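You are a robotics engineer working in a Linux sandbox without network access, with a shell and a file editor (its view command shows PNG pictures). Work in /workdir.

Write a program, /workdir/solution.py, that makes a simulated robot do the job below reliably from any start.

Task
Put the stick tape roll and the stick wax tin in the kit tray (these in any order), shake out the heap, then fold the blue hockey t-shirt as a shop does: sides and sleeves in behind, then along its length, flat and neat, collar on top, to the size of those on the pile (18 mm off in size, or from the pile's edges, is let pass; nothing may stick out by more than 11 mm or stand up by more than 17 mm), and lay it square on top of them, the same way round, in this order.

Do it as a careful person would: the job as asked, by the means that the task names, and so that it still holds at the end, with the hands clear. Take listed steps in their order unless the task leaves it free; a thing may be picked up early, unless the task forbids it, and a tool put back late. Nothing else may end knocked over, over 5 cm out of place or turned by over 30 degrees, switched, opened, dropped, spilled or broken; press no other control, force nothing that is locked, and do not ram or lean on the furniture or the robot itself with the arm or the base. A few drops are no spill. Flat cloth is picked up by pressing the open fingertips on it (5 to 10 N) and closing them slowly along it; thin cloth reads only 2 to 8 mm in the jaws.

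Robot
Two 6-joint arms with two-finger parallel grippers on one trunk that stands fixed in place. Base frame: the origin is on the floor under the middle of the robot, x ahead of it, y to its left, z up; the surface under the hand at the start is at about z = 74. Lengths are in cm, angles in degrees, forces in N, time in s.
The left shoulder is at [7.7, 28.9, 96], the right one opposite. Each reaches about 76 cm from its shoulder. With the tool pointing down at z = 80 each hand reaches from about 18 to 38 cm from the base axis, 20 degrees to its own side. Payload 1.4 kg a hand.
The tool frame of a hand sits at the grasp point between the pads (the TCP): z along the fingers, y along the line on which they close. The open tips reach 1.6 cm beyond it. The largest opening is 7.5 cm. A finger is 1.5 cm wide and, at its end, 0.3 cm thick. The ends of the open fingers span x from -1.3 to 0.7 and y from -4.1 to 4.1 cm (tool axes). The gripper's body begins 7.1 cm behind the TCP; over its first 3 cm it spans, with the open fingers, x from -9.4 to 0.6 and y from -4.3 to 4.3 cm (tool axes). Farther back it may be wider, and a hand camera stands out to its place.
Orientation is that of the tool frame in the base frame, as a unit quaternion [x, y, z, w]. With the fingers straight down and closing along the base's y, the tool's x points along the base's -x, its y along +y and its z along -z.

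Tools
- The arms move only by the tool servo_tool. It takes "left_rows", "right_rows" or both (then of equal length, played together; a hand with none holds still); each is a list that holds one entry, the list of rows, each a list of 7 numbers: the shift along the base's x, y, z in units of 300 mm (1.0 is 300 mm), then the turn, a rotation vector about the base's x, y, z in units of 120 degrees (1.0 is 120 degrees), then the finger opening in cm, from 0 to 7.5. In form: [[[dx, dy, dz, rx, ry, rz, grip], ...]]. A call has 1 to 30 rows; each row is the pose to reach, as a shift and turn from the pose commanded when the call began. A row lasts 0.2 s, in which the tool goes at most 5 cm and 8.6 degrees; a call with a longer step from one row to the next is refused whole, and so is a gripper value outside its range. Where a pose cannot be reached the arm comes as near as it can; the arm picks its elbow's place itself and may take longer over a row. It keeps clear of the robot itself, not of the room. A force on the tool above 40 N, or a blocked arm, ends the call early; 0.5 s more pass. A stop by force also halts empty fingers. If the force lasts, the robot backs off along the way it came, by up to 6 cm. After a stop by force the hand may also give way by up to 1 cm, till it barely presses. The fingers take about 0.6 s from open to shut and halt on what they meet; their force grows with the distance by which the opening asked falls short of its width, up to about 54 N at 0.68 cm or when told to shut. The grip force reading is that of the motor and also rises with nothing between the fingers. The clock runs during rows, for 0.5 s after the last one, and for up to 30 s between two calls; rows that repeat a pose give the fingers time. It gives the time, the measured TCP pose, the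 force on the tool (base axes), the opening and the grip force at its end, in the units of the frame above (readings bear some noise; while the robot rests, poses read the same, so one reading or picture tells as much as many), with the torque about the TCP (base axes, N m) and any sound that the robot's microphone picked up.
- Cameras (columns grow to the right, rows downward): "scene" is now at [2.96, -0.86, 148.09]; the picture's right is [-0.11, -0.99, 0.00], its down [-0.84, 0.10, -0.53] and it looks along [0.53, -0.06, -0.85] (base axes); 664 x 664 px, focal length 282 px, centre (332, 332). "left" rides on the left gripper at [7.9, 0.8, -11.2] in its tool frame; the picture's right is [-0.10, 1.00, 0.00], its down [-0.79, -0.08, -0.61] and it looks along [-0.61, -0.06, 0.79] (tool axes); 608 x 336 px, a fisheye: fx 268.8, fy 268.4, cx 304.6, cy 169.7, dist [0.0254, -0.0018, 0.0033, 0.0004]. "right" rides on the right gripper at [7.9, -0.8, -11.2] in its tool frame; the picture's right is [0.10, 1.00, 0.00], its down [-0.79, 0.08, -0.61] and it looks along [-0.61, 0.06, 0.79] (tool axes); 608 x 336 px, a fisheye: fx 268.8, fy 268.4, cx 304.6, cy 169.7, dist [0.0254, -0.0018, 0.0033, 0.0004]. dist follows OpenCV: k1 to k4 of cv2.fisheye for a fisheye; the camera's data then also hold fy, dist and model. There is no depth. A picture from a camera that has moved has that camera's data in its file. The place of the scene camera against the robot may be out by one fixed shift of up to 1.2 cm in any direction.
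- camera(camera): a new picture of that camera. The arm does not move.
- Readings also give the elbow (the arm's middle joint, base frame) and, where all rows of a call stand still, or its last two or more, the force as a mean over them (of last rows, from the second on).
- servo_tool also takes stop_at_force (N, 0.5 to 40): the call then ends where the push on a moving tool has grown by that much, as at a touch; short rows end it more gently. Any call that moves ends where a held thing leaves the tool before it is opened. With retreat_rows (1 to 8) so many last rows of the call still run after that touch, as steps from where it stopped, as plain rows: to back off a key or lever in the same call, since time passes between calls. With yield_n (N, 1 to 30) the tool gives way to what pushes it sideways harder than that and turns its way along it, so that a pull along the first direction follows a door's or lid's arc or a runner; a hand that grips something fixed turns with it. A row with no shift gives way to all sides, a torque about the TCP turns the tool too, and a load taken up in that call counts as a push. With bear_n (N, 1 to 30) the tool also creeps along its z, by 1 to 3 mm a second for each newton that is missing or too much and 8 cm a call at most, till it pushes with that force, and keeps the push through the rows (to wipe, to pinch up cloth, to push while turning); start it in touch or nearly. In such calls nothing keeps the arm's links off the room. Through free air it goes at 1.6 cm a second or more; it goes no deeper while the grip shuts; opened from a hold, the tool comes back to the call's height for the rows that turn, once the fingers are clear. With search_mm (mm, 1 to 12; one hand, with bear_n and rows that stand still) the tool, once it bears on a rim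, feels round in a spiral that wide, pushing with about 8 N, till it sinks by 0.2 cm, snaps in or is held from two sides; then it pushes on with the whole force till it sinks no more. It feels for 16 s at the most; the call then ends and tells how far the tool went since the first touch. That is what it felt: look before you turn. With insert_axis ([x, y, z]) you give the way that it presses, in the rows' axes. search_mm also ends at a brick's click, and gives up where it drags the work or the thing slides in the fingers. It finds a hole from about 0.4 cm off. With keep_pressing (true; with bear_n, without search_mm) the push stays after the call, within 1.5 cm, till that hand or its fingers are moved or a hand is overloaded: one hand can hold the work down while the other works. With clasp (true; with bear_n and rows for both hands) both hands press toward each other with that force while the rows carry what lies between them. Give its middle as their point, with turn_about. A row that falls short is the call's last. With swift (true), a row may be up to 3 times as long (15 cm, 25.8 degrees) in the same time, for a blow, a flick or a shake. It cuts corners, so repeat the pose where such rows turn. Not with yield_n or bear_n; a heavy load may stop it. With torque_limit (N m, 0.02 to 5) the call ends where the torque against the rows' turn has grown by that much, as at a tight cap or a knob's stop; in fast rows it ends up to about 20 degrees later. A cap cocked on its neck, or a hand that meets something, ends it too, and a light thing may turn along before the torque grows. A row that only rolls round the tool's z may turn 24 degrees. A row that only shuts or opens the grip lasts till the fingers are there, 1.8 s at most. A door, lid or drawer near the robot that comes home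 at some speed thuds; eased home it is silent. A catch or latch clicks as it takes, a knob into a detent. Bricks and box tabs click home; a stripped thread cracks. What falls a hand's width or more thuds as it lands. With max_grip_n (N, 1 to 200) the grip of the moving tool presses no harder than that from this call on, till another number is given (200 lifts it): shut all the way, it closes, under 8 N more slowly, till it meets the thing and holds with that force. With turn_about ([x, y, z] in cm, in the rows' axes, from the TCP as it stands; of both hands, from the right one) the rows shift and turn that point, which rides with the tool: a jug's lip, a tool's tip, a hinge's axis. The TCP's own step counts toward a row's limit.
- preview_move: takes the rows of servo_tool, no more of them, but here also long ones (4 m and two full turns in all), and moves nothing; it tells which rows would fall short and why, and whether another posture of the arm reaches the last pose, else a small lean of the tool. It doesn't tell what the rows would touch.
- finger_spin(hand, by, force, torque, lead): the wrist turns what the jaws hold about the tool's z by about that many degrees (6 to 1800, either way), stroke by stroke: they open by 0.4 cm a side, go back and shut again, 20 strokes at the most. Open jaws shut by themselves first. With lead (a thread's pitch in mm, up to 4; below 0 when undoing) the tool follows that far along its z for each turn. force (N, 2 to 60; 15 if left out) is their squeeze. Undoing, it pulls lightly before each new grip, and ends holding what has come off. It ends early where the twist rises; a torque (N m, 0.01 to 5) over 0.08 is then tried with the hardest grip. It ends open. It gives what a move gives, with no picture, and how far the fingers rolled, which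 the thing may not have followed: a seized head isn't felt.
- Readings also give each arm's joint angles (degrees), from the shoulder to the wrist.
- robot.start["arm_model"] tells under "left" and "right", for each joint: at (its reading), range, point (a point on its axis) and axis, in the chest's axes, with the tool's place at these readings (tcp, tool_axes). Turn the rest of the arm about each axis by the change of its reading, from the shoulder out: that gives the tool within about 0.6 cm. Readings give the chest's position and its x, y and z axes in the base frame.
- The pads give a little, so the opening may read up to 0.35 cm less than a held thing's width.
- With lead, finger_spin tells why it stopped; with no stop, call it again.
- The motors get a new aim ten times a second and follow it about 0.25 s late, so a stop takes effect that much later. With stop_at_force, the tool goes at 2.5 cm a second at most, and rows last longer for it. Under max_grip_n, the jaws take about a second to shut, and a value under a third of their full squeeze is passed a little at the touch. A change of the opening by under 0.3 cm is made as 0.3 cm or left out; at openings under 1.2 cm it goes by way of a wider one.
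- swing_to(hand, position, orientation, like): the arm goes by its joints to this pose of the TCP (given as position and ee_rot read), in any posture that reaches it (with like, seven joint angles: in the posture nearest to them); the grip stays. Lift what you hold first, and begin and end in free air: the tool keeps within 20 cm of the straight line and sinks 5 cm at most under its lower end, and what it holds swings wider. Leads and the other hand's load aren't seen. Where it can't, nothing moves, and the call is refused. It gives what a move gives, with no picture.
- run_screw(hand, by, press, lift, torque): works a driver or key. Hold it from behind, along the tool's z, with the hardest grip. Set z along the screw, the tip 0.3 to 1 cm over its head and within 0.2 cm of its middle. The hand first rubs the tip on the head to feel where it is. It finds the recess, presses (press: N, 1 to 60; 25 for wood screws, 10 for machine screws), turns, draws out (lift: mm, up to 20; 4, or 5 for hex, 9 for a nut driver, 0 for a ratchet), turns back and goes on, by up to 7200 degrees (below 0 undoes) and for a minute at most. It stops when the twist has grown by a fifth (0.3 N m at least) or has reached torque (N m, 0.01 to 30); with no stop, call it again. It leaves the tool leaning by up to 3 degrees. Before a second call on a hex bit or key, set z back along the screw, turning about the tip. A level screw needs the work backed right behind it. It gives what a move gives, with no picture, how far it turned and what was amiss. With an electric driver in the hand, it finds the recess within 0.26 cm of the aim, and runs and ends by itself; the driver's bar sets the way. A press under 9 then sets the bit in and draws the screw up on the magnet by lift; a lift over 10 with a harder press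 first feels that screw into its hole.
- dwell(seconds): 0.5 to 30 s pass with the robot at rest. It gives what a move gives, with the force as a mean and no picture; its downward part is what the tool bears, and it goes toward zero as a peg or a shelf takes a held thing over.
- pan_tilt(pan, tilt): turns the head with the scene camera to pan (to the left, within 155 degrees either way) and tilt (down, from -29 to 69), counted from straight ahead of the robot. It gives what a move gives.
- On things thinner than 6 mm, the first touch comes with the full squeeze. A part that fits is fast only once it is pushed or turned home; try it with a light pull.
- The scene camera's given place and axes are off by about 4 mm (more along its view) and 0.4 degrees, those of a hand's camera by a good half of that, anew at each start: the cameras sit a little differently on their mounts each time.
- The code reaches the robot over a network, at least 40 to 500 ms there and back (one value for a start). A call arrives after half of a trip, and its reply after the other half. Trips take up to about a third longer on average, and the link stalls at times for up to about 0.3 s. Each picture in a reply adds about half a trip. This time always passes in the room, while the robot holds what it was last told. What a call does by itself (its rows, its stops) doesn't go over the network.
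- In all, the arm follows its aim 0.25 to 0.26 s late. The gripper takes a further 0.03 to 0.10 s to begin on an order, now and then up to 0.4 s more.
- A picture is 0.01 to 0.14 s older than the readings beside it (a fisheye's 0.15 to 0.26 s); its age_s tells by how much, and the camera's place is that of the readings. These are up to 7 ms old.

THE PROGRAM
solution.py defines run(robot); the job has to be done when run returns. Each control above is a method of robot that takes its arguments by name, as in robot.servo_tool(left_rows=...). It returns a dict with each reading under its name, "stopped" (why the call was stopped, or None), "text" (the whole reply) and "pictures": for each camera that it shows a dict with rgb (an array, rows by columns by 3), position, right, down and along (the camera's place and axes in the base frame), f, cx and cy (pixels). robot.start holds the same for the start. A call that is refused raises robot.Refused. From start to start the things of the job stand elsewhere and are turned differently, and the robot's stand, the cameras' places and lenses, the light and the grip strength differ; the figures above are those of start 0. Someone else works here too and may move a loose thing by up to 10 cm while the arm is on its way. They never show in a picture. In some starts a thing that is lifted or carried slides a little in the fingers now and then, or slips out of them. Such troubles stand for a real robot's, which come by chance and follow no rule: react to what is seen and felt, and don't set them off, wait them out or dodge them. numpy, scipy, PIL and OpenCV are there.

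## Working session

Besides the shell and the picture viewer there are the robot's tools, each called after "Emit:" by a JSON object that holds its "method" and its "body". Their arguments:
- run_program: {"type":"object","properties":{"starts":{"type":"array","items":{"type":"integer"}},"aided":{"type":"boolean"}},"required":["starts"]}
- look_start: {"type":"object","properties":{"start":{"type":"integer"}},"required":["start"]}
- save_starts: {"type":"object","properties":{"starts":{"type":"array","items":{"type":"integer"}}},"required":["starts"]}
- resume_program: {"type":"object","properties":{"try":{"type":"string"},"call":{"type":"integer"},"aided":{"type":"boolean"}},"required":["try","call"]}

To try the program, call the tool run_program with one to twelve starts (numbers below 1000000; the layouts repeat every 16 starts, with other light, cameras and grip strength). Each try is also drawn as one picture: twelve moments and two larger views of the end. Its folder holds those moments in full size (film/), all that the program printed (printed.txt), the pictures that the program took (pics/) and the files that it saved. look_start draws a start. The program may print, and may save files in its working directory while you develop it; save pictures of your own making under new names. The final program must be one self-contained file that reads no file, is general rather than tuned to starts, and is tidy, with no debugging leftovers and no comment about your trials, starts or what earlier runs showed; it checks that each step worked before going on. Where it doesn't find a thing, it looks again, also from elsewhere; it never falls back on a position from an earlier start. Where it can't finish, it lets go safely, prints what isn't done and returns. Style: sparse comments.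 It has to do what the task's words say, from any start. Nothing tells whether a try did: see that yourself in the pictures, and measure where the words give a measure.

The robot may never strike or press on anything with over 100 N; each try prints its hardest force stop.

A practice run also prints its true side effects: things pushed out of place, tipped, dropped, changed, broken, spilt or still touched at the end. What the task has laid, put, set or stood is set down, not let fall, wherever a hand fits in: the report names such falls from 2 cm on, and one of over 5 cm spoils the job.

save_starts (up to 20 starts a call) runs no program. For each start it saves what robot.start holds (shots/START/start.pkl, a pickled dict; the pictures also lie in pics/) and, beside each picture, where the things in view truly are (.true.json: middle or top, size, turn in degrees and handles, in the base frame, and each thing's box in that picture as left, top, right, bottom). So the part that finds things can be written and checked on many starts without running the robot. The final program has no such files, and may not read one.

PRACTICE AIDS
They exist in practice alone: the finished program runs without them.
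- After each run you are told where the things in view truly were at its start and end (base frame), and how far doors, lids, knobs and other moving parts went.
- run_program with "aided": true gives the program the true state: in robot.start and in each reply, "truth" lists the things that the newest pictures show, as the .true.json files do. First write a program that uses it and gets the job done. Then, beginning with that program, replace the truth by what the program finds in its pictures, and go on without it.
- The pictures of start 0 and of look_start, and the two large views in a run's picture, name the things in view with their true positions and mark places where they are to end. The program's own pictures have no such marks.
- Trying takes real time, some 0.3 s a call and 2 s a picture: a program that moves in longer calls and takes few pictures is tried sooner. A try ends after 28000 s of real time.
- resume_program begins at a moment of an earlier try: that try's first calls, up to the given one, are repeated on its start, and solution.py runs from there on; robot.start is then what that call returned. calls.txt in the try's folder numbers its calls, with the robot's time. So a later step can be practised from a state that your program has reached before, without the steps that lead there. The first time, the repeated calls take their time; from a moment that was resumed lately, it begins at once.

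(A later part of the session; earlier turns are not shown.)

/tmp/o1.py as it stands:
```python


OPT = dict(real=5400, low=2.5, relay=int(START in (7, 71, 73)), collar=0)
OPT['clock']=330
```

```bash
cd /workdir/dev; wc -l *.py; cat mk.sh; cat o1.py; cat lib.py
```

```text
    24 all.py
    84 common.py
   105 dbg.py
    32 e1.py
     6 e2.py
    30 e3.py
    46 e4.py
   212 e5.py
   243 e6.py
    23 e7.py
    20 e8.py
    19 e9.py
    15 fin.py
    29 fin2.py
    30 fitcol.py
    31 fitcol2.py
    17 fitcol3.py
    25 fitcol4.py
    37 fitcol5.py
    16 fitcol6.py
   256 fold.py
   245 heap.py
   388 lib.py
   119 main.py
     2 matplotlib_free.py
   138 mock.py
   176 moves.py
     3 o1.py
     3 o2.py
    42 probe.py
    15 probe2.py
    36 probe_old.py
    19 show.py
     3 sub.py
    10 t2.py
    13 t_things.py
     6 t_vis.py
   247 things.py
   153 tow.py
    18 util.py
    10 v1.py
     7 v2.py
   459 vis.py
  3412 total
#!/bin/bash
cd /workdir/dev; cat lib.py vis.py things.py moves.py fold.py heap.py tow.py dbg.py main.py "$@" > ../solution.py; python3 -c "import ast;ast.parse(open('../solution.py').read())"


OPT = dict(real=5400, low=2.5, relay=int(START in (7, 71, 73)), collar=0)
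"""Stows the tape roll and the wax tin, opens out and folds the t-shirt, and lays it on the pile."""
import math
import numpy as np
import cv2
from scipy.optimize import least_squares
from scipy.spatial.transform import Rotation as Rot

SIDE = {'left': 1, 'right': -1}
OTHER = {'left': 'right', 'right': 'left'}
TABLE = 74.0
TIP = 1.6
UP = np.array([0.0, 0.0, 1.0])


class Trouble(Exception):
    """A step did not go as planned; the caller looks again."""


# ---------------------------------------------------------------- geometry

def norm(v):
    return np.linalg.norm(v, axis=-1)


def unit(v):
    v = np.asarray(v, float)
    return v / max(norm(v), 1e-9)


def rot(axis, deg):
    return Rot.from_rotvec(unit(axis) * math.radians(deg)).as_matrix()


def heading(v):
    return math.degrees(math.atan2(v[1], v[0]))


def dirv(deg):
    return np.stack([np.cos(np.radians(deg)), np.sin(np.radians(deg))], -1)


def wrap(a, period=360.0):
    return (a + period / 2) % period - period / 2


def beyond(value, limit):
    return np.maximum(value - limit, 0)


def xyz(p, z):
    p = np.asarray(p, float)
    return np.concatenate([p[..., :2], np.broadcast_to(np.asarray(z, float), p.shape[:-1])[..., None]], -1)


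def through(points, step=4.0, n=None):
    """Evenly spaced points along a polyline, without its first."""
    points = np.array(points, float)
    s = np.r_[0, np.cumsum(norm(np.diff(points, axis=0)))]
    n = n or max(1, math.ceil(s[-1] / step))
    return np.stack([np.interp(np.arange(1, n + 1) / n * s[-1], s, c) for c in points.T], 1)


def climb(score, start, spread, levels=5):
    q, step = np.array(start, float), np.array(spread, float)
    best = score(q)
    for _ in range(levels):
        for _ in range(12):
            before = best
            for move in np.concatenate([np.diag(step), -np.diag(step)]):
                value = score(q + move)
                if value > best:
                    q, best = q + move, value
            if best == before:
                break
        step /= 2
    return q, best


class Frame:
    """Axes on the table: a runs along the heading yaw, b to the left of it."""

    def __init__(self, origin, yaw):
        self.o, self.yaw, self.u, self.v = np.array(origin, float)[:2], yaw, dirv(yaw), dirv(yaw + 90)

    def __call__(self, a, b, height=None):
        p = self.o + np.multiply.outer(a, self.u) + np.multiply.outer(b, self.v)
        return p if height is None else xyz(p, TABLE + height)

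    def local(self, p):
        d = np.asarray(p)[..., :2] - self.o
        return np.stack([d @ self.u, d @ self.v], -1)


# ---------------------------------------------------------------- the arms' build

LIMITS = np.array([[-110, 110], [-88, 118], [2, 162], [-88, 88], [2, 178], [-118, 118]], float)
CAMERA = np.array([7.9, 0.0, -11.2])
GIRTH = np.array([6.0, 5.8, 4.6, 4.3, 4.5, 7.3, 4.0, 2.5, 2.0, 2.0, 9.2])


def base_of(hand):
    return np.array([6.0, 30.0 * SIDE[hand]])


def radial(hand, p):
    return heading(np.asarray(p)[:2] - base_of(hand))


def stretch_to(hand, p):
    return norm(np.asarray(p)[..., :2] - base_of(hand))


def tool(yaw, pitch=0.0):
    """Fingers down, facing yaw and closing across it; pitch leans the tips forward."""
    return rot(UP, yaw) @ rot([0, 1, 0], -pitch) @ np.diag([-1.0, 1.0, -1.0])


def yaw_of(R):
    """The heading that the tool would face if it were stood upright."""
    upright = rot(np.cross(R[:, 2], -UP), math.degrees(math.acos(np.clip(-R[2, 2], -1, 1)))) @ R
    return heading(-upright[:2, 0])


def ik(hand, p, R):
    """Joint angles, and by how much the arm could stretch farther."""
    wrist = np.asarray(p, float) - 4.4 * R[:, 0] - 16.7 * R[:, 2]
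    turn = radial(hand, wrist)
    u, n = xyz(dirv(turn), 0), xyz(dirv(turn + 90), 0)
    side = float(np.clip(R[:, 2] @ n, -1, 1))
    d = unit(R[:, 2] - side * n)
    pitch = (math.degrees(math.atan2(d @ u, d[2])) + 60) % 360 - 60
    fore = wrist - 7.35 * d - xyz(base_of(hand), 96)
    r, h = fore @ u - 2.0, fore[2]
    bend = math.acos(np.clip((r * r + h * h - 26.4 ** 2 - 25.22 ** 2) / (2 * 26.4 * 25.22), -1, 1))
    shoulder = math.degrees(math.atan2(r, h) - math.atan2(25.22 * math.sin(bend), 26.4 + 25.22 * math.cos(bend)))
    elbow = math.degrees(bend) + 13.76
    x0 = np.cross(n, d)
    roll = math.degrees(math.atan2(np.cross(x0, R[:, 0]) @ R[:, 2], x0 @ R[:, 0]))
    q = np.array([turn, shoulder, elbow, pitch - shoulder - elbow, 90 + math.degrees(math.asin(side)), roll])
    return q, 51.62 - math.hypot(r, h)


def chain(hand, q):
    """Shoulder, elbow, the two wrist joints, the TCP and the tool's axes."""
    u, n = xyz(dirv(q[0]), 0), xyz(dirv(q[0] + 90), 0)
    upper, fore, d = (math.sin(a) * u + math.cos(a) * UP for a in np.radians([q[1], q[1] + q[2] - 13.76, q[1:4].sum()]))
    joints = np.cumsum([xyz(base_of(hand), 96) + 2 * u, 26.4 * upper, 25.22 * fore, 7.35 * d], 0)
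    z = math.sin(math.radians(q[4])) * d - math.cos(math.radians(q[4])) * n
    x = rot(z, q[5]) @ np.cross(n, d)
    return joints, joints[3] + 16.7 * z + 4.4 * x, np.stack([x, np.cross(z, x), z], 1)


def skeleton(hand, p, R):
    """Centres of the balls, of radius GIRTH, that stand for the arm."""
    q = ik(hand, p, R)[0]
    shoulder, elbow, wrist, roll = chain(hand, q)[0]
    bracket = wrist - 24.5 * rot(xyz(dirv(q[0] + 90), 0), q[1] + q[2]) @ UP
    gripper = p + np.array([[-4.4, 0, -10], [-2.2, 0, -4.5], [0, 0, 0], CAMERA]) @ R.T
    return np.array([shoulder, elbow, (bracket + wrist) / 2, (bracket + 3 * wrist) / 4, wrist, roll, *gripper, bracket])


def gap_between(left, right):
    a, b = skeleton('left', *left[:2]), skeleton('right', *right[:2])
    return float((norm(a[:, None] - b) - GIRTH[:, None] - GIRTH).min())


def margin(hand, p, R):
    """Room left to the joints' ends and to the trunk, in degrees (a centimetre counts as four)."""
    q, slack = ik(hand, p, R)
    wrist, camera = np.abs(p + np.array([[-4.4, 0, -16.7], CAMERA]) @ R.T)
    trunk = min(norm(np.maximum(point - box, 0)) - radius for point, box, radius in
                ((wrist, (16.5, 41, 99), 7.5), (camera, (9, 36, 100), 2.5), (camera, (16.5, 14, 86), 3.5)))
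    return min(4 * slack, 4 * trunk, float(np.minimum(q - LIMITS[:, 0], LIMITS[:, 1] - q).min()))


def tip_pose(hand, tip, R, need=4.0):
    """The tool with its fingertips at tip, leaned for reach or off the trunk by as little as it takes."""
    axis, best = xyz(dirv(radial(hand, tip) - 90), 0), (-1e9, None)
    for off_trunk in range(0, 41, 5) if tip[0] < 34 else (0,):
        for lean in range(0, 96, 2) if stretch_to(hand, tip) > 33 else sorted(range(-40, 70, 2), key=abs):
            R2 = rot([0, 1, 0], off_trunk) @ rot(axis, lean) @ R
            pose = (tip - TIP * R2[:, 2], R2)
            room = margin(hand, *pose)
            if room >= need:
                return pose
            best = max(best, (room, pose), key=lambda b: b[0])
    return best[1]


def facing_within(hand, p, yaw):
    return tool(radial(hand, p) + np.clip(wrap(yaw - radial(hand, p)), -105, 105))


def leaned(hand, p, R, need=3.0):
    return tip_pose(hand, p + TIP * R[:, 2], R, need)[1]


def turn_between(Ra, Rb):
    return Rot.from_matrix(Rb @ Ra.T).as_rotvec()


def blend(a, b, t):
    return (a[0] + (b[0] - a[0]) * t, Rot.from_rotvec(turn_between(a[1], b[1]) * t).as_matrix() @ a[1],
            a[2] + (b[2] - a[2]) * t)


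def steps_needed(a, b, step=4.8, turn=8.3):
    return max(1, math.ceil(norm(b[0] - a[0]) / step), math.ceil(np.degrees(norm(turn_between(a[1], b[1]))) / turn))


def giving_way(hand, p, R, angle):
    """The pose leaned about the fingertips, with the wrist toward the hand's own side."""
    return tip_pose(hand, p + TIP * R[:, 2], rot([1, 0, 0], -SIDE[hand] * angle) @ R, 1.0) if angle > 0 else (p, R)


def kept_apart(rows):
    """Leans both tools wherever the arms would meet."""
    def leaning(i, angle):
        return {h: (*giving_way(h, *rows[h][i][:2], angle), rows[h][i][2]) for h in SIDE}

    n = len(rows['left'])
    need = np.array([next((a for a in range(0, 36, 4) if gap_between(**leaning(i, a)) > 2.2), 36) for i in range(n)])
    need = (need - 5 * np.abs(np.arange(n)[:, None] - np.arange(n))).max(1)
    fixed = [leaning(i, need[i]) for i in range(n)]
    return {h: [f[h] for f in fixed] for h in SIDE}


# ---------------------------------------------------------------- moving

class Arms:
    """Keeps the commanded poses. A row is (TCP, tool axes, opening) in the base frame."""

    def __init__(self, robot):
        self.robot, self.last = robot, robot.start
        self.cmd = {h: self.pose(h) for h in SIDE}
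        self.grip = {h: min(7.5, round(self.width(h), 1)) for h in SIDE}
        self.unsure = {h: True for h in SIDE}
        self.offset = {h: np.zeros(2) for h in SIDE}
        self.floor = {h: 0.3 for h in SIDE}
        self.white = {}
        self.edge, self.end = BOX[0], BOX[3]
        self.tray = self.tray_home = self.pile = self.packet = None

    def pose(self, hand):
        return np.array(self.last[hand + '_position'], float), Rot.from_quat(self.last[hand + '_ee_rot']).as_matrix()

    def pos(self, hand):
        return self.pose(hand)[0]

    def width(self, hand):
        return self.last[hand + '_width']

    def now(self, hand):
        return (*self.cmd[hand], self.grip[hand])

    def tip(self, hand):
        return self.cmd[hand][0] + TIP * self.cmd[hand][1][:, 2]

    def felt_tip(self, hand):
        p, R = self.pose(hand)
        return p + TIP * R[:, 2]

    def play(self, rows, **options):
        """Plays rows (hand -> list) and tells whether they ran to their end."""
        n = max(len(r) for r in rows.values())
        rows = {h: [self.now(h)] + r + r[-1:] * (n - len(r)) for h, r in rows.items()}
        k = 3 if options.get('swift') else 1
        fine = {h: [] for h in rows}
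        for i in range(n):
            m = max(steps_needed(r[i], r[i + 1], 4.8 * k, 8.3 * k) for r in rows.values())
            for h, r in rows.items():
                fine[h] += [blend(r[i], r[i + 1], (j + 1) / m) for j in range(m)]
        total = len(fine[h])
        for i in range(0, total, 30):
            args = {h + '_rows': [[[*((p - self.cmd[h][0]) / 30).tolist(),
                                    *(np.degrees(turn_between(self.cmd[h][1], R)) / 120).tolist(),
                                    float(np.clip(g, 0, 7.5))] for p, R, g in r[i:i + 30]]] for h, r in fine.items()}
            self.last = self.robot.servo_tool(**args, **options)
            cut = bool(self.last['stopped']) or any('out of reach' in key for key in self.last)
            if cut: log('   !', self.last['stopped'], [(k, self.last[k]) for k in self.last if 'out of reach' in k])  # DEV
            for h, r in fine.items():
                p, R, self.grip[h] = r[i:i + 30][-1]
                self.cmd[h] = (np.array(p, float), R)
                if cut:
                    self.cmd[h], self.unsure[h] = self.pose(h), True
                elif 'bear_n' in options:
                    self.cmd[h], self.unsure[h] = (self.pos(h), R), True
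                elif self.unsure[h] and i + 30 >= total and p[2] > TABLE + 6:
                    self.cmd[h], self.unsure[h] = self.pose(h), False
            if cut:
                return False
        return True

    def line(self, hand, p=None, R=None, grip=None, n=1, step=4.5, start=None):
        a = start or self.now(hand)
        b = (a[0] if p is None else np.asarray(p, float), a[1] if R is None else R, a[2] if grip is None else grip)
        n = max(n, steps_needed(a, b, step))
        return [(*blend(a, b, (i + 1) / n)[:2], b[2]) for i in range(n)]

    def move(self, hand, p=None, R=None, grip=None, n=1, **options):
        return self.play({hand: self.line(hand, p, R, grip, n)}, **options)

    def swing(self, hand, start, p, R, grip):
        """Rows that go round the arm's base, by way of its joint angles."""
        qa, qb = ik(hand, *start[:2])[0], ik(hand, p, R)[0]
        ea, eb = start[0] - chain(hand, qa)[1], p - chain(hand, qb)[1]
        way = []
        for t in np.arange(1, 60) / 60:
            _, at, axes = chain(hand, qa + (qb - qa) * t)
            at = at + ea * (1 - t) + eb * t
            way.append((xyz(at, max(at[2], min(start[0][2], p[2]))), axes, grip))
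        way.append((p, R, grip))
        rows = [start]
        for a, b in zip(way, way[1:]):
            if steps_needed(rows[-1], b) > 1:
                rows.append(a)
        return [(at, leaned(hand, at, axes, 1.0), grip) for at, axes, _ in rows[1:]] + way[-1:]

    def route(self, hand, p, R, grip=None, clear=TABLE + 11):
        """Up, across at a safe height, and down to the pose."""
        rows = [self.now(hand)]
        p0, R0, grip0 = rows[0]
        if p0[2] < clear - 1:
            rows += self.line(hand, xyz(p0, clear), leaned(hand, xyz(p0, clear), R0))
        over = xyz(p, max(p[2], clear))
        rows += self.swing(hand, rows[-1], over, leaned(hand, over, R) if p[2] < clear else R, grip0 if grip is None else grip)
        if p[2] < clear:
            rows += self.line(hand, p, R, start=rows[-1], step=3.5)
        return rows[1:]

    def together(self, ways):
        """Plays the hands' rows, holding one back for as long as it takes to keep the arms apart."""
        def delayed(rows):
            late = {h: [self.now(h)] * max(rows * SIDE[h], 0) + ways[h] for h in SIDE}
            n = max(map(len, late.values()))
            return {h: way + way[-1:] * (n - len(way)) for h, way in late.items()}

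        def worth(rows):
            return min(3.0, *map(gap_between, *delayed(rows).values())) - 0.01 * abs(rows)

        return self.play(delayed(max(range(-20, 21, 4), key=worth)) if len(ways) == 2 else ways)

    def travel(self, goals, clear=TABLE + 11):
        if not self.together({h: self.route(h, *goal, clear=clear) for h, goal in goals.items()}):
            raise Trouble('an arm did not get there')

    def aside(self, hand, angle=50):
        return xyz(base_of(hand) + 29 * dirv(angle * SIDE[hand]), 94), tool(angle * SIDE[hand])

    def park(self, *hands, angle=50):
        away = [h for h in hands or SIDE if norm(self.cmd[h][0] - self.aside(h, angle)[0]) > 3]
        if away:
            self.together({h: self.route(h, *self.aside(h, angle)) for h in away})

    def trace(self, hand, tips, R=None):
        """Rows that take the fingertips through tips while the tool turns evenly to R."""
        R0 = self.cmd[hand][1]
        R = tool(yaw_of(R0)) if R is None else R
        here, there = radial(hand, self.cmd[hand][0]), radial(hand, tips[-1])
        yaws = [here + wrap(yaw_of(R0) - here), there + wrap(yaw_of(R) - there)]
        leans = [turn_between(tool(yaw), axes) for yaw, axes in zip(yaws, (R0, R))]
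        rows = []
        for t, tip in zip(np.arange(1, len(tips) + 1) / len(tips), tips):
            lean = Rot.from_rotvec(leans[0] * (1 - t) + leans[1] * t).as_matrix()
            rows.append((*tip_pose(hand, np.asarray(tip, float), lean @ tool(yaws[0] * (1 - t) + yaws[1] * t)), self.grip[hand]))
        return rows

    def glide(self, paths, step=3.5, **options):
        """paths: hand -> (way points of the fingertips, tool axes at the end or None for upright)."""
        ways = {h: [self.tip(h), *points] for h, (points, _) in paths.items()}
        n = max(len(through(way, step)) for way in ways.values())
        rows = {h: self.trace(h, through(ways[h], n=n), R) for h, (_, R) in paths.items()}
        return self.play(kept_apart(rows) if len(rows) == 2 else rows, **options)

    def picture(self, camera):
        reply = self.robot.camera(camera=camera)
        self.truth, self.pic = reply.get('truth'), (camera, reply['pictures'][camera])  # DEV
        return reply['pictures'][camera]

    def scene(self):
        view = View(self.picture('scene'), arms={h: self.pose(h) for h in SIDE}, white=self.white.get('scene'))
        self.white['scene'] = view.white
        return view

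    def close_up(self, hand):
        view = View(self.picture(hand), fingers=(*self.pose(hand), self.width(hand)), white=self.white.get(hand))
        self.white[hand] = view.white
        return view
```

```bash
cd /workdir/dev; cat main.py; cat dbg.py
```

```text
# ---------------------------------------------------------------- the job

LAST_FRESH_START = 900.0


def folded_step(A, view, mask, near, done):
    """The next step and its frame for a t-shirt that was last at near, if it shows a fold that came out well."""
    printed = print_area(view, mask, 1.2)
    points = GRID[view.cloth(1.2 if printed > 6 else 0.9)]
    along, overhangs = near.local(points)[:, 0], points[:, 0] < A.edge + 1
    cut = overhangs.any() and printed <= 6
    F, length, sides = oblong(points[along > min(along[overhangs].max() + 1, along.max() - 10)] if cut else points, near.yaw)
    widths = np.diff(sides)[:-1]
    log('OBLONG', F.o, F.yaw, length, 'print', printed, '\n', sides.T, np.diff(sides).T)  # DEV
    if 16.0 < widths.min() and widths.max() < 25:
        if printed > 6 and 20 < length < 27:
            return smooth_collar if printed < 54 and smooth_collar not in done[-2:-1] else measure_packet, F
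        if printed <= 6 and (25 if cut else 45) < length < 52:
            return fold_strip, Frame(F(length - LENGTH, 0), F.yaw)
    F, misfit = fit_shirt(mask, 1, near.yaw, ~overhang(A))
    log('FIT', 1, F.o, F.yaw, misfit, fold_line(view, F))  # DEV
    if printed <= 6 and misfit < 1.0 and all(b and 6 < b < 14.8 for b in fold_line(view, F)):
        return fold_second_side, F


def open_step(A, view, mask, done):
    """The next step and its frame for a t-shirt that lies open on its print, the collar away from the robot."""
    F, misfit = fit_shirt(mask, seen=~overhang(A))
    log('FIT', 0, F.o, F.yaw, misfit)  # DEV
    if print_area(view, mask, 1.2) > 6 or abs(F.yaw) > 30 or misfit > 3.2:
        return None
    if COUNT.get('laid', 0) < OPT.get('relay', 0): return lay_again, F  # DEV
    B, body_misfit = fit_body(mask, F, ~overhang(A))
    sleeves = [sleeve_end(mask, B, s)[1] for s in SIDE.values()]
    hem = sum(middling(cloth_ends(view, B(np.arange(4.0, 10), np.zeros(6)), s * B.v, 0.4, 24)) or 18.2 for s in SIDE.values())
    collar = collar_rise(mask, B)
    log('BODY', B.o, B.yaw, body_misfit, 'sleeves', np.array(sleeves), 'hem', hem, 'collar', collar)  # DEV
    if body_misfit < 1.8 and misfit > 0.45 and collar > OPT.get('collar', 1.6):
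        if 1.2 < min(sleeves) < 7.5 and done[-3:].count(tug_sleeves) < 2:
            return tug_sleeves, B
        if min(sleeves) > 6 and hem < OPT.get('hem', 34.5) and tug_hem not in done[-2:]:
            return tug_hem, B
    if misfit < 0.9 and collar > 1.6 and plan_first_side(A, F, None)[0] < 90:
        return fold_first_side, F
    return (lay_again, B) if body_misfit < 1.8 else None


def next_step(A, view, mask, near, done):
    """The step that the t-shirt is ready for, and its frame. near: its frame after the last step, if known."""
    if A.packet:
        guess, size = A.packet
        guesses = guess, Frame(GRID[view.cloth(1.5 + float(drape(A, guess.o)))].mean(0), guess.yaw)
        F, cover = max((fit_packet(view, G, size, lambda points: drape(A, points)) for G in guesses), key=lambda f: f[1])
        log('PACKET AT', F.o, F.yaw, cover)  # DEV
        A.packet = (F, size) if cover > 0.6 else None
        if A.packet:
            return square_up if norm(F.o - A.pile.o) < 8 else stack, F
    if near is not None and abs(near.yaw) > 20 and done[-1] in (shake_out, lay_again, spread):
        F, misfit = fit_yoke(mask, near, -np.sign(near.yaw), ~overhang(A))
        log('YOKE', F.o, F.yaw, misfit, print_area(view, mask, 1.2))  # DEV
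        if misfit < 0.9 and print_area(view, mask, 1.2) <= 6:
            return spread, F
    folding = near is not None and done[-1] not in (shake_out, lay_again, spread, tug_sleeves, tug_hem)
    return folding and folded_step(A, view, mask, near, done) or open_step(A, view, mask, done) or (shake_out, None)


def fold_and_stack(A):
    """Looks before each step, and starts over by shaking the t-shirt out if a fold has gone wrong."""
    F, failures, done = None, 0, []
    for _ in range(60):
        try:
            view = look_for(A, lambda view: view if area(view.plan('blue') & on_table(A)) > 30 else None)
            if view is None:
                return False
            mask = view.cloth(0.4)
            facts(A, 'look')  # DEV
            step, F = next_step(A, view, mask, F, done) if failures < 3 else (shake_out, None)
            mark(A, step.__name__, F)  # DEV
            if stop_here(A, step): return False  # DEV
            if step in (shake_out, lay_again) and A.last['clock'] > LAST_FRESH_START:
                return False
            done.append(step)
            F, failures = step(A, view, mask, F), 0
            if F is STACKED or done[-4:] == [square_up] * 4:
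                return True
        except Trouble as trouble:
            print('Trying again:', trouble)
            log('TROUBLE', trouble)  # DEV
            failures += 1
            recover(A)
    return False


def run(robot):
    log('WALL', time.time())  # DEV
    if START == 100: return  # DEV
    A = Arms(Counted(robot))
    try:
        A.park(angle=85)
        A.robot.pan_tilt(pan=HEAD[0], tilt=HEAD[1])
        A.edge, A.end = find_table(A.scene())
        A.pile = look_for(A, find_pile)
        log('edge', A.edge, A.end, OPT)
        log('left out', stow_both(A))
        try:
            log('DONE', fold_and_stack(A))
        except TimeUp:
            log('TIME UP')
            A.robot.limit = 1e9
            recover(A)
        A.robot.limit = 1e9
        if A.tray_home and not OPT.get('nohome'):
            log('HOME', bring_tray(A, [A.tray_home]))
        A.park()
    except Exception:
        log(traceback.format_exc())
        facts(A, 'fail', True)


import os, time, traceback
LOG = open('log.txt', 'a') if __name__ != 'lib' else None
T0 = time.time()
START = int(os.getcwd().split('start')[-1].split('_')[0]) if 'start' in os.getcwd() else 0


def log(*a):
    with np.printoptions(precision=1, suppress=True, linewidth=200):
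        print(*[round(x, 2) if isinstance(x, float) else x for x in a], file=LOG, flush=True)


def state(A, hand, tag=''):
    r = A.last
    log(f"{tag:8s} t={r['clock']:.1f} real={time.time() - T0:.0f}", hand, 'tip', A.felt_tip(hand), 'cmd', A.tip(hand), 'F', r[hand + '_ft_force'], 'w', r[hand + '_width'], 'gf', r[hand + '_grasp_force'], r['stopped'] or '')


def keep(A, tag):
    import json
    from PIL import Image
    if not hasattr(A, 'pic'): return
    os.makedirs('tags', exist_ok=True)
    name = f"tags/{int(A.last['clock']):04d}_{tag}_{A.pic[0]}"
    Image.fromarray(A.pic[1]['rgb']).save(name + '.png')
    json.dump({k: (v.tolist() if isinstance(v, np.ndarray) else v) for k, v in A.pic[1].items() if k != 'rgb'}, open(name + '.json', 'w'), default=str)


def side_view(A, centre, bearings, distance, height, tag):
    if not OPT.get('sides'): return
    for b in bearings:
        R = tool(b, 45); p = xyz(centre - distance * dirv(b), TABLE + height) - TIP * R[:, 2]
        if margin('right', p, R) > 3 and margin('right', p + 6 * UP, R) > 1 and (p + R @ CAMERA)[0] > 18:
            A.travel({'right': (p, R, 7.5)}, clear=TABLE + 13); A.last = A.robot.dwell(seconds=0.5); A.picture('right'); keep(A, tag)
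            return True


def press_test(A, F):
    if not OPT.get('press'): return
    for a, b in OPT['press']:
        p = F(a, b); R = stance(A, 'right', p, F.yaw, 90)[1]
        if R is None: continue
        A.travel({'right': (xyz(p + A.offset['right'], TABLE + 9.5) - TIP * R[:, 2], R, 7.0)}, clear=TABLE + 12)
        A.move('right', A.cmd['right'][0] - 4.0 * UP, n=4, stop_at_force=10)
        A.play({'right': [A.now('right')] * 4}, bear_n=5); state(A, 'right', 'press')
        A.move('right', A.cmd['right'][0] + 7.0 * UP, n=3)
        facts(A, 'pressed', True)


def facts(A, tag='', shoot=False):
    if shoot:
        A.picture('scene')
    keep(A, tag)
    sh = [t for t in getattr(A, 'truth', None) or [] if 'blue' in t['name']]
    if sh:
        pts = np.array(sh[0]['own_corners'] + [sh[0]['neck']])
        log('  PTS', tag, f"t={A.last['clock']:.0f}", ' '.join('%s(%.1f,%.1f,%.1f)' % (n, *p) for n, p in zip('hR hL sL sR nk'.split(), pts)), 'top', sh[0]['top_z'])


import pickle
RUN = int(os.getcwd().split('/')[-1][:3]) if os.getcwd().split('/')[-1][:3].isdigit() else 0


class TimeUp(Exception):
    pass


class Counted:
    def __init__(self, robot, n=0):
        self.r, self.n, self.start, self.Refused = robot, n, robot.start, robot.Refused
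        self.limit = OPT.get('real', 1e9)

    def __getattr__(self, name):
        def call(**k):
            if time.time() - T0 > self.limit and name == 'camera' and k['camera'] == 'scene':
                raise TimeUp()
            self.n += 1
            return getattr(self.r, name)(**k)
        return call


def mark(A, name, *args):
    d = {k: v for k, v in A.__dict__.items() if k not in ('robot', 'last', 'pic')}
    flat = lambda v: ('F', v.o, v.yaw) if hasattr(v, 'yaw') else v
    if d.get('packet'): d['packet'] = None
    pickle.dump(({k: flat(v) for k, v in d.items()}, [flat(v) for v in args]), open(f'mark_{A.robot.n}.pkl', 'wb'))
    log('MARK', name, A.robot.n)
    return args[0] if args else None


def restore(robot, run, n):
    A = Arms(Counted(robot, n))
    d, args = pickle.load(open(f'/workdir/runs/{run}/mark_{n}.pkl', 'rb'))
    full = lambda v: Frame(*v[1:]) if isinstance(v, tuple) and isinstance(v[0], str) else v
    A.__dict__.update({k: full(v) for k, v in d.items()})
    return (A, *map(full, args))


COUNT = {}


def stop_here(A, step):
    COUNT[step.__name__] = COUNT.get(step.__name__, 0) + 1
    return A.last['clock'] > OPT.get('clock', 1e9) or step.__name__ == OPT.get('until') or COUNT.get('shake_out', 0) > OPT.get('shakes', 99) or COUNT.get('laid', 0) >= OPT.get('lays', 99)
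```

```bash
cd /workdir/dev; cat fold.py
```

```text
# ---------------------------------------------------------------- where to fold

HALF = np.array([9.3, 9.3])
HELD = np.array([(1.8, 15.2), (37.4, 23.9)])
LENGTH = 48.6
LEFT_AT_HEM, RIGHT_AT_HEM = ('left', 'right'), ('right', 'left')


def strain(hand, points, height=0.0, facing=None):
    """How awkward it is for the fingertips to be at the points."""
    points = np.reshape(points, (-1, 2))
    if facing is not None:
        height -= 0.13 * beyond(abs(wrap(facing - radial(hand, points[0]), 180)), 15)
    far = stretch_to(hand, points)
    over = beyond(far, 58 + height)
    return float((over + 0.5 * over ** 2 + 4 * beyond(22 + 0.4 * np.clip(far - 44, 0, 16), points[:, 0])).sum())


def crowding(boxes, points, room):
    short = [beyond(room, distance_to_box(box, size, points).min()) for box, size in zip(boxes, (TRAY, PILE)) if box]
    return float(sum(3 * s + 1.5 * s ** 2 for s in short))


def hem_hold(A, G, s):
    """The point of the side seam nearest to the hem that lies on the table."""
    return G(1.8 + beyond(A.edge + 0.8, G(1.8, s * 16.1)[0]), s * 16.1)


def cuff_holds(G, s):
    """Points along the cuff, from the sleeve's tip back."""
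    back = np.arange(9.0)
    return G(37.8 - 0.88 * back, s * (25.2 - 0.45 * back))


def side_cost(A, boxes, G, s, hands):
    """For taking up the side s of the t-shirt at G, with one hand at the hem corner and one at the cuff."""
    at_cuff, cuff = min(((strain(hands[1], p, 2.5) + 6 * i, p) for i, p in enumerate(cuff_holds(G, s)[::2])), key=lambda o: o[0])
    hem, camera = hem_hold(A, G, s), cuff - 12 * dirv(radial(hands[1], cuff))
    return (strain(hands[0], hem, np.interp(hem[0], (23, 30, 50), (-8, -5, 0))) + at_cuff
            + 3 * beyond(G.local(hem)[0], 2.3) ** 1.5 + crowding(boxes, np.array([hem, cuff]), 5)
            + crowding(boxes, camera, 4) * (stretch_to(hands[1], cuff) > 57))


def turned_in_cost(G, s, hands):
    return sum(strain(h, G(a, s * (2 * half - b - 1.0)), 5) for h, (a, b), half in zip(hands, HELD, HALF))


def shoulder_pull(A, G):
    """How far the strip at G has to slide toward its hem for both hands to reach its shoulders, and at what cost."""
    def cost(pull):
        return (sum(strain(h, G(46.4 - pull, s * 9.5), -1, G.yaw - s * 32) for h, s in SIDE.items())
                + beyond(A.edge - 13, G(-pull, 0)[0]) ** 1.5 + 0.15 * pull + 2 * (pull > 0))

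    pull = min(range(0, 31, 2), key=cost)
    return pull, cost(pull)


def rolling_place(A, G):
    """How far along its length the strip at G has to move for the last fold, and at what cost."""
    def cost(ahead):
        hands = sum(strain(h, G(ahead + 44, s * 8.3), 12 + 6 * math.sin(math.radians(G.yaw))) + strain(h, G(ahead + 5, s * 8.3), 2)
                    for h, s in SIDE.items())
        return hands + 0.6 * (beyond(A.edge + 0.5, G(ahead, np.array([-10, 10]))[:, 0]) ** 1.5).sum() + 0.03 * ahead

    ahead = min(range(-10, 30, 2), key=cost)
    return ahead, cost(ahead)


def plan_second_side(A, F, boxes):
    """Cost and place for turning in the right side, once it is held, and for the fold after that."""
    def cost(G, drawn_by):
        rim = np.concatenate([G(np.arange(0, 52, 3.0), b) for b in (-10.4, 10.4)])
        return (turned_in_cost(G, -1, LEFT_AT_HEM) + shoulder_pull(A, G)[1] + rolling_place(A, G)[1] + crowding(boxes, rim, 2.5)
                + 0.5 * drawn_by + 5 * (drawn_by > 0))

    return min(((cost(G, d), G) for d in (0, 5, 10) for G in [Frame(F(0, -d), F.yaw)]), key=lambda o: o[0])


def plan_first_side(A, F, tray):
    """Cost, place and hands for drawing the open t-shirt by its left side to where all the folds are within reach."""
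    boxes = (tray, A.pile)

    def cost(q, hands):
        G = Frame(q, q[2])
        rim = np.concatenate([G(np.arange(0, 52, 3.0), b) for b in (-10.4, 10.4)])
        moved = norm(G.o - F.o) + 0.4 * abs(G.yaw - F.yaw)
        return (strain(hands[1], G(37.4, 21.4), 15) + turned_in_cost(G, 1, hands) + side_cost(A, boxes, G, -1, LEFT_AT_HEM)
                + plan_second_side(A, G, boxes)[0] + crowding(boxes, rim, 2.5)
                + 0.1 * moved + 0.25 * abs(G.yaw - F.yaw) + 12 * (moved > 0) + 2 * beyond(G.o[0], F.o[0] + 0.2 * (G.o - F.o)[1]))

    options = []
    for hands in (LEFT_AT_HEM, RIGHT_AT_HEM):
        start = min(((F.o[0], y, yaw) for y in range(-10, 9, 6) for yaw in (-10, 2)), key=lambda q: cost(q, hands))
        for q in (climb(lambda q: -cost(q, hands), start, (2, 3, 4), 3)[0], (*F.o, F.yaw)):
            options.append((cost(q, hands) + side_cost(A, boxes, F, 1, hands), Frame(q, q[2]), hands))
    return min(options, key=lambda o: o[0])


# ---------------------------------------------------------------- folding

def first_in_reach(A, hand, points, yaw, slack):
    return next((p for p in points if all(stance(A, hand, p + [d, 0], yaw, slack)[1] is not None for d in (-0.5, 0.5))), points[-1])


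def take_side(A, F, mask, s, hands):
    """Returns the points of the t-shirt that the hands hold, as (a, distance from the middle line)."""
    H, S = fit_part(mask, F, (4, s * 18)), fit_part(mask, F, (34, s * 24))
    H = F if F(0, s * 18)[0] < A.edge else H
    log('  parts', H(0, s * 18) - F(0, s * 18), H.yaw - F.yaw, S(33, s * 24) - F(33, s * 24), S.yaw - F.yaw)  # DEV
    seam = hem_hold(A, H, s) + np.arange(9)[:, None] * H.u
    corner = first_in_reach(A, hands[0], seam, F.yaw + s * 25, 50)
    at_hem = pinch(A, hands[0], corner, F.yaw + s * 25, 0.2 * F.u - 0.8 * s * F.v, mask, slack=50)
    make_way(A, hands[0], -s * F.v)
    cuff = first_in_reach(A, hands[1], cuff_holds(S, s), S.yaw + s * 10, 40)
    at_cuff = pinch(A, hands[1], cuff, S.yaw + s * 10, -0.4 * S.u - 0.5 * s * S.v, mask)
    return np.array([H.local(at_hem), S.local(at_cuff)]) * [1, s]


def draw_side(A, G, s, hands, held, heights):
    """Draws the t-shirt to G by the held side."""
    ends = {h: G(a, s * (b - 0.22 * z), z) + xyz(A.offset[h], 0) for h, (a, b), z in zip(hands, held, heights)}
    carry(A, {h: ([xyz(0.8 * A.tip(h) + 0.2 * end, end[2]), end], tool(G.yaw)) for h, end in ends.items()}, 2.0)
    facts(A, 'drawn', True)  # DEV


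def turn_in(A, G, s, hands, held, aims):
    """Folds the held side over, the hands' cameras telling how wide the flap is."""
    paths = {}
    for h, (a, b), aim, short in zip(hands, held, aims, (3.4, 2.7)):
        first, crest = A.tip(h), 1.7 + 0.58 * (b - 9.8)
        end = G(a + 0.4, s * (2 * aim - b + short), 2.6 + A.floor[h]) + xyz(A.offset[h], 0)
        arch = [xyz(first + (end - first) * t, max(TABLE + A.floor[h] + crest * k, first[2] * (t < 0.6)))
                for t, k in ((0.1, 0.5), (0.28, 0.9), (0.5, 1), (0.78, 0.72))]
        paths[h] = ([*arch, end], facing_within(h, end, G.yaw - s * 22))
    carry(A, paths, 3.0)
    for look in range(2):
        shifts = {}
        for h, (a, b), aim in zip(hands, held, aims):
            view, tip, z = A.close_up(h), A.felt_tip(h)[:2], 0.6 + A.floor[h]
            flap = middling(cloth_ends(view, tip + np.arange(-5, 4.1)[:, None] * G.u, s * G.v, z, b - 3))
            wide = 0.75 * (look == 0) if flap is None else b - 1.5 - flap - aim
            if h == hands[0]:
                hem = middling(cloth_ends(view, tip - s * np.arange(2.5, 6)[:, None] * G.v, -G.u, z - 0.3, a + 6))
                along = 0.0 if hem is None else np.clip(a + 0.4 - hem, -3, 3)
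            log('  flap', h, 'held', a, b, 'aim', aim, 'flap', flap, 'wide', wide, 'hem', hem, 'tip', A.felt_tip(h), 'floor', A.floor[h], 'pitch', pitch_of(A.cmd[h][1]))  # DEV
            shifts[h] = xyz(along * G.u - s * G.v * np.clip(1.8 * wide, -1.2, 6), 0) + to_height(A, h, 2.0)
        if look and max(map(norm, shifts.values())) < 1.0:
            break
        nudge(A, shifts)
    facts(A, 'held', True)  # DEV
    let_go(A, {h: -2.5 * s * G.v for h in SIDE})
    return G


def fold_first_side(A, view, mask, F):
    cost, G, hands = plan_first_side(A, F, A.tray)
    log('place', G.o, G.yaw, hands, cost, 'without the tray', plan_first_side(A, F, None)[0])  # DEV
    if in_the_way(A.tray) and cost > plan_first_side(A, F, None)[0] + 8 and clear_tray(A):
        return F
    too_far = stretch_to(hands[1], cuff_holds(F, 1)[0]) > 66 and norm(G.o - F.o) > 5
    if too_far and clear_tray(A):
        return F
    held = take_side(A, F, mask, 1, hands)
    if too_far:
        G = Frame((max(A.edge, 24), -6), 0)
        draw_side(A, G, 1, hands, held, (2.0, 2.5))
        let_go(A, {h: 2.5 * G.v for h in SIDE})
        return G
    if norm(G.o - F.o) > 0:
        draw_side(A, G, 1, hands, held, (max(4.0, norm(held[0] - HALF_SHIRT[0]) + 1.5), 11.5))
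    return turn_in(A, G, 1, hands, held, HALF - 0.3)


def fold_line(view, F):
    """How far the cloth goes to the left at the hem and at the sleeves."""
    return [middling(cloth_ends(view, F(a, 0 * a), F.v, 0.8, 32)) for a in (np.arange(1.5, 12), np.arange(28.0, 44))]


def fold_second_side(A, view, mask, F):
    """Makes up for what the first fold is too wide or too narrow."""
    aims = HALF - [0.3, 0] + np.clip(HALF - fold_line(view, F), -2.4, 2.4)
    log('   first', cloth_ends(view, F(np.arange(1.5, 48, 3), np.zeros(16)), F.v, 0.8, 22), aims)  # DEV
    G, held = plan_second_side(A, F, (A.tray, A.pile))[1], take_side(A, F, mask, -1, LEFT_AT_HEM)
    log('place 2', G.o, F.o)  # DEV
    if norm(G.o - F.o) > 0:
        draw_side(A, G, -1, LEFT_AT_HEM, held, (3.0, 5.0))
    return turn_in(A, G, -1, LEFT_AT_HEM, held, aims)


def fold_strip(A, view, mask, F):
    """Slides the strip within reach if it has to, or else folds it along its length."""
    pull = shoulder_pull(A, F)[0]
    log('pull', pull, rolling_place(A, F))  # DEV
    if pull:
        a = next((a for a in range(6 + pull // 3, 44) if F(a - pull, 0)[0] > max(A.edge + 2.5, 24)), 44)
        slide(A, F(a, 0), F(a - pull, 0))
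        return F
    side_view(A, F(34, 0), [90, 80, 70, 60], 18, 1.5, 'strip')  # DEV
    points = GRID[mask]
    for h, s in SIDE.items():
        out = dirv(F.yaw + s * 58)
        corner = points[np.argsort(points @ out)[-6:]].mean(0)
        pinch(A, h, corner - 1.6 * out, F.yaw - s * 32, -0.6 * out, mask, 3.0, 0.9, slack=20)
    return roll_over(A, F)


def roll_over(A, F):
    """Draws the strip into place and rolls its upper half over the lower, low enough to keep the sleeves in."""
    a, b = np.array([F.local(A.felt_tip(h) - xyz(A.offset[h], 0)) for h in SIDE]).T
    span, yaws = abs(b[0] - b[1]) / 2 - 0.2, {h: yaw_of(A.cmd[h][1]) for h in SIDE}

    def over(G, way, face=85):
        return {h: ([G(a, s * span, z + A.floor[h]) + xyz(A.offset[h], 0) for a, z in way],
                    facing_within(h, G(way[-1][0], s * span), yaws[h] + wrap(G.yaw - s * face - yaws[h], 180))) for h, s in SIDE.items()}

    draw = max(rolling_place(A, Frame(F(0, b.mean()), F.yaw))[0], 1)
    H = Frame(F(draw, b.mean()), F.yaw)
    carry(A, over(H, [(a.mean() - draw + 1, 3), (44, 8)], 32), 2.5)
    lower = A.scene().plan('blue', TABLE + 0.6) & drawn(H(np.array([4, 22, 22, 4]), np.array([-18, -18, 18, 18])))
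    facts(A, 'ahead'); log('HEM', 'draw', draw, H.o, H.yaw, 'span', span, area(lower))  # DEV
    if area(lower) > 300:
        seen = oblong(GRID[lower], F.yaw)[0]
        log('HEM', seen.o, seen.yaw)  # DEV
        if abs(seen.yaw - F.yaw) < 14 and abs(H.local(seen.o)[1]) < 6:
            H = Frame(seen(-4, 0), seen.yaw)
    carry(A, over(H, [(35, 7.5), (24, 7.5)]), 3.5)
    carry(A, over(H, [(16, 8), (11, 7.5)]), 3.5)
    for look in range(2):
        to_hem, to_side = {}, {}
        for h, s in SIDE.items():
            view, tip, z = A.close_up(h), A.felt_tip(h)[:2], 0.6 + A.floor[h]
            hem = middling(cloth_ends(view, tip - s * np.arange(0.0, 4)[:, None] * H.v, -H.u, z, 17))
            to_hem[h] = H.local(tip - A.offset[h])[0] if hem is None else hem
            to_side[s] = middling(cloth_ends(view, tip - (to_hem[h] - np.arange(0.7, 3, 0.5))[:, None] * H.u, s * H.v, z, 6))
            log('  sights', h, hem, to_side[s], H.local(tip - A.offset[h]))  # DEV
        sideways = 0.0 if None in to_side.values() else np.clip((to_side[1] - to_side[-1]) / 2, -2.5, 2.5)
        if look: break  # DEV
        ends = {h: A.tip(h) + xyz(H.u * (7.0 - to_hem[h]) + H.v * sideways, 0) for h in SIDE}
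        carry(A, {h: ([end, end + to_height(A, h, OPT.get('low', 2.5))], A.cmd[h][1]) for h, end in ends.items()}, 1.5)
    facts(A, 'down', True)  # DEV
    let_go(A, {h: -6.0 * H.u - 1.5 * s * H.v for h, s in SIDE.items()})
    return Frame(H(24, 0), H.yaw + 180)


def smooth_collar(A, view, mask, F):
    """Strokes the collar's end forward where it has curled back over the print."""
    start, end = F(8, 0), F(24, 0)
    options = {h: stance(A, h, [start, F(21, 0)], F.yaw, 30) for h in SIDE}
    hand = min(options, key=lambda h: options[h][0])
    touch(A, hand, start, options[hand][1], 7.0, force=3)
    A.move(hand, A.cmd[hand][0] + 4.5 * UP, n=3)
    low, stroke = A.tip(hand) + to_height(A, hand, 2.0), xyz(end - start, 0)
    A.glide({hand: ([low, low + stroke, low + stroke + 5 * UP], A.cmd[hand][1])}, 2.0)
    return F
```

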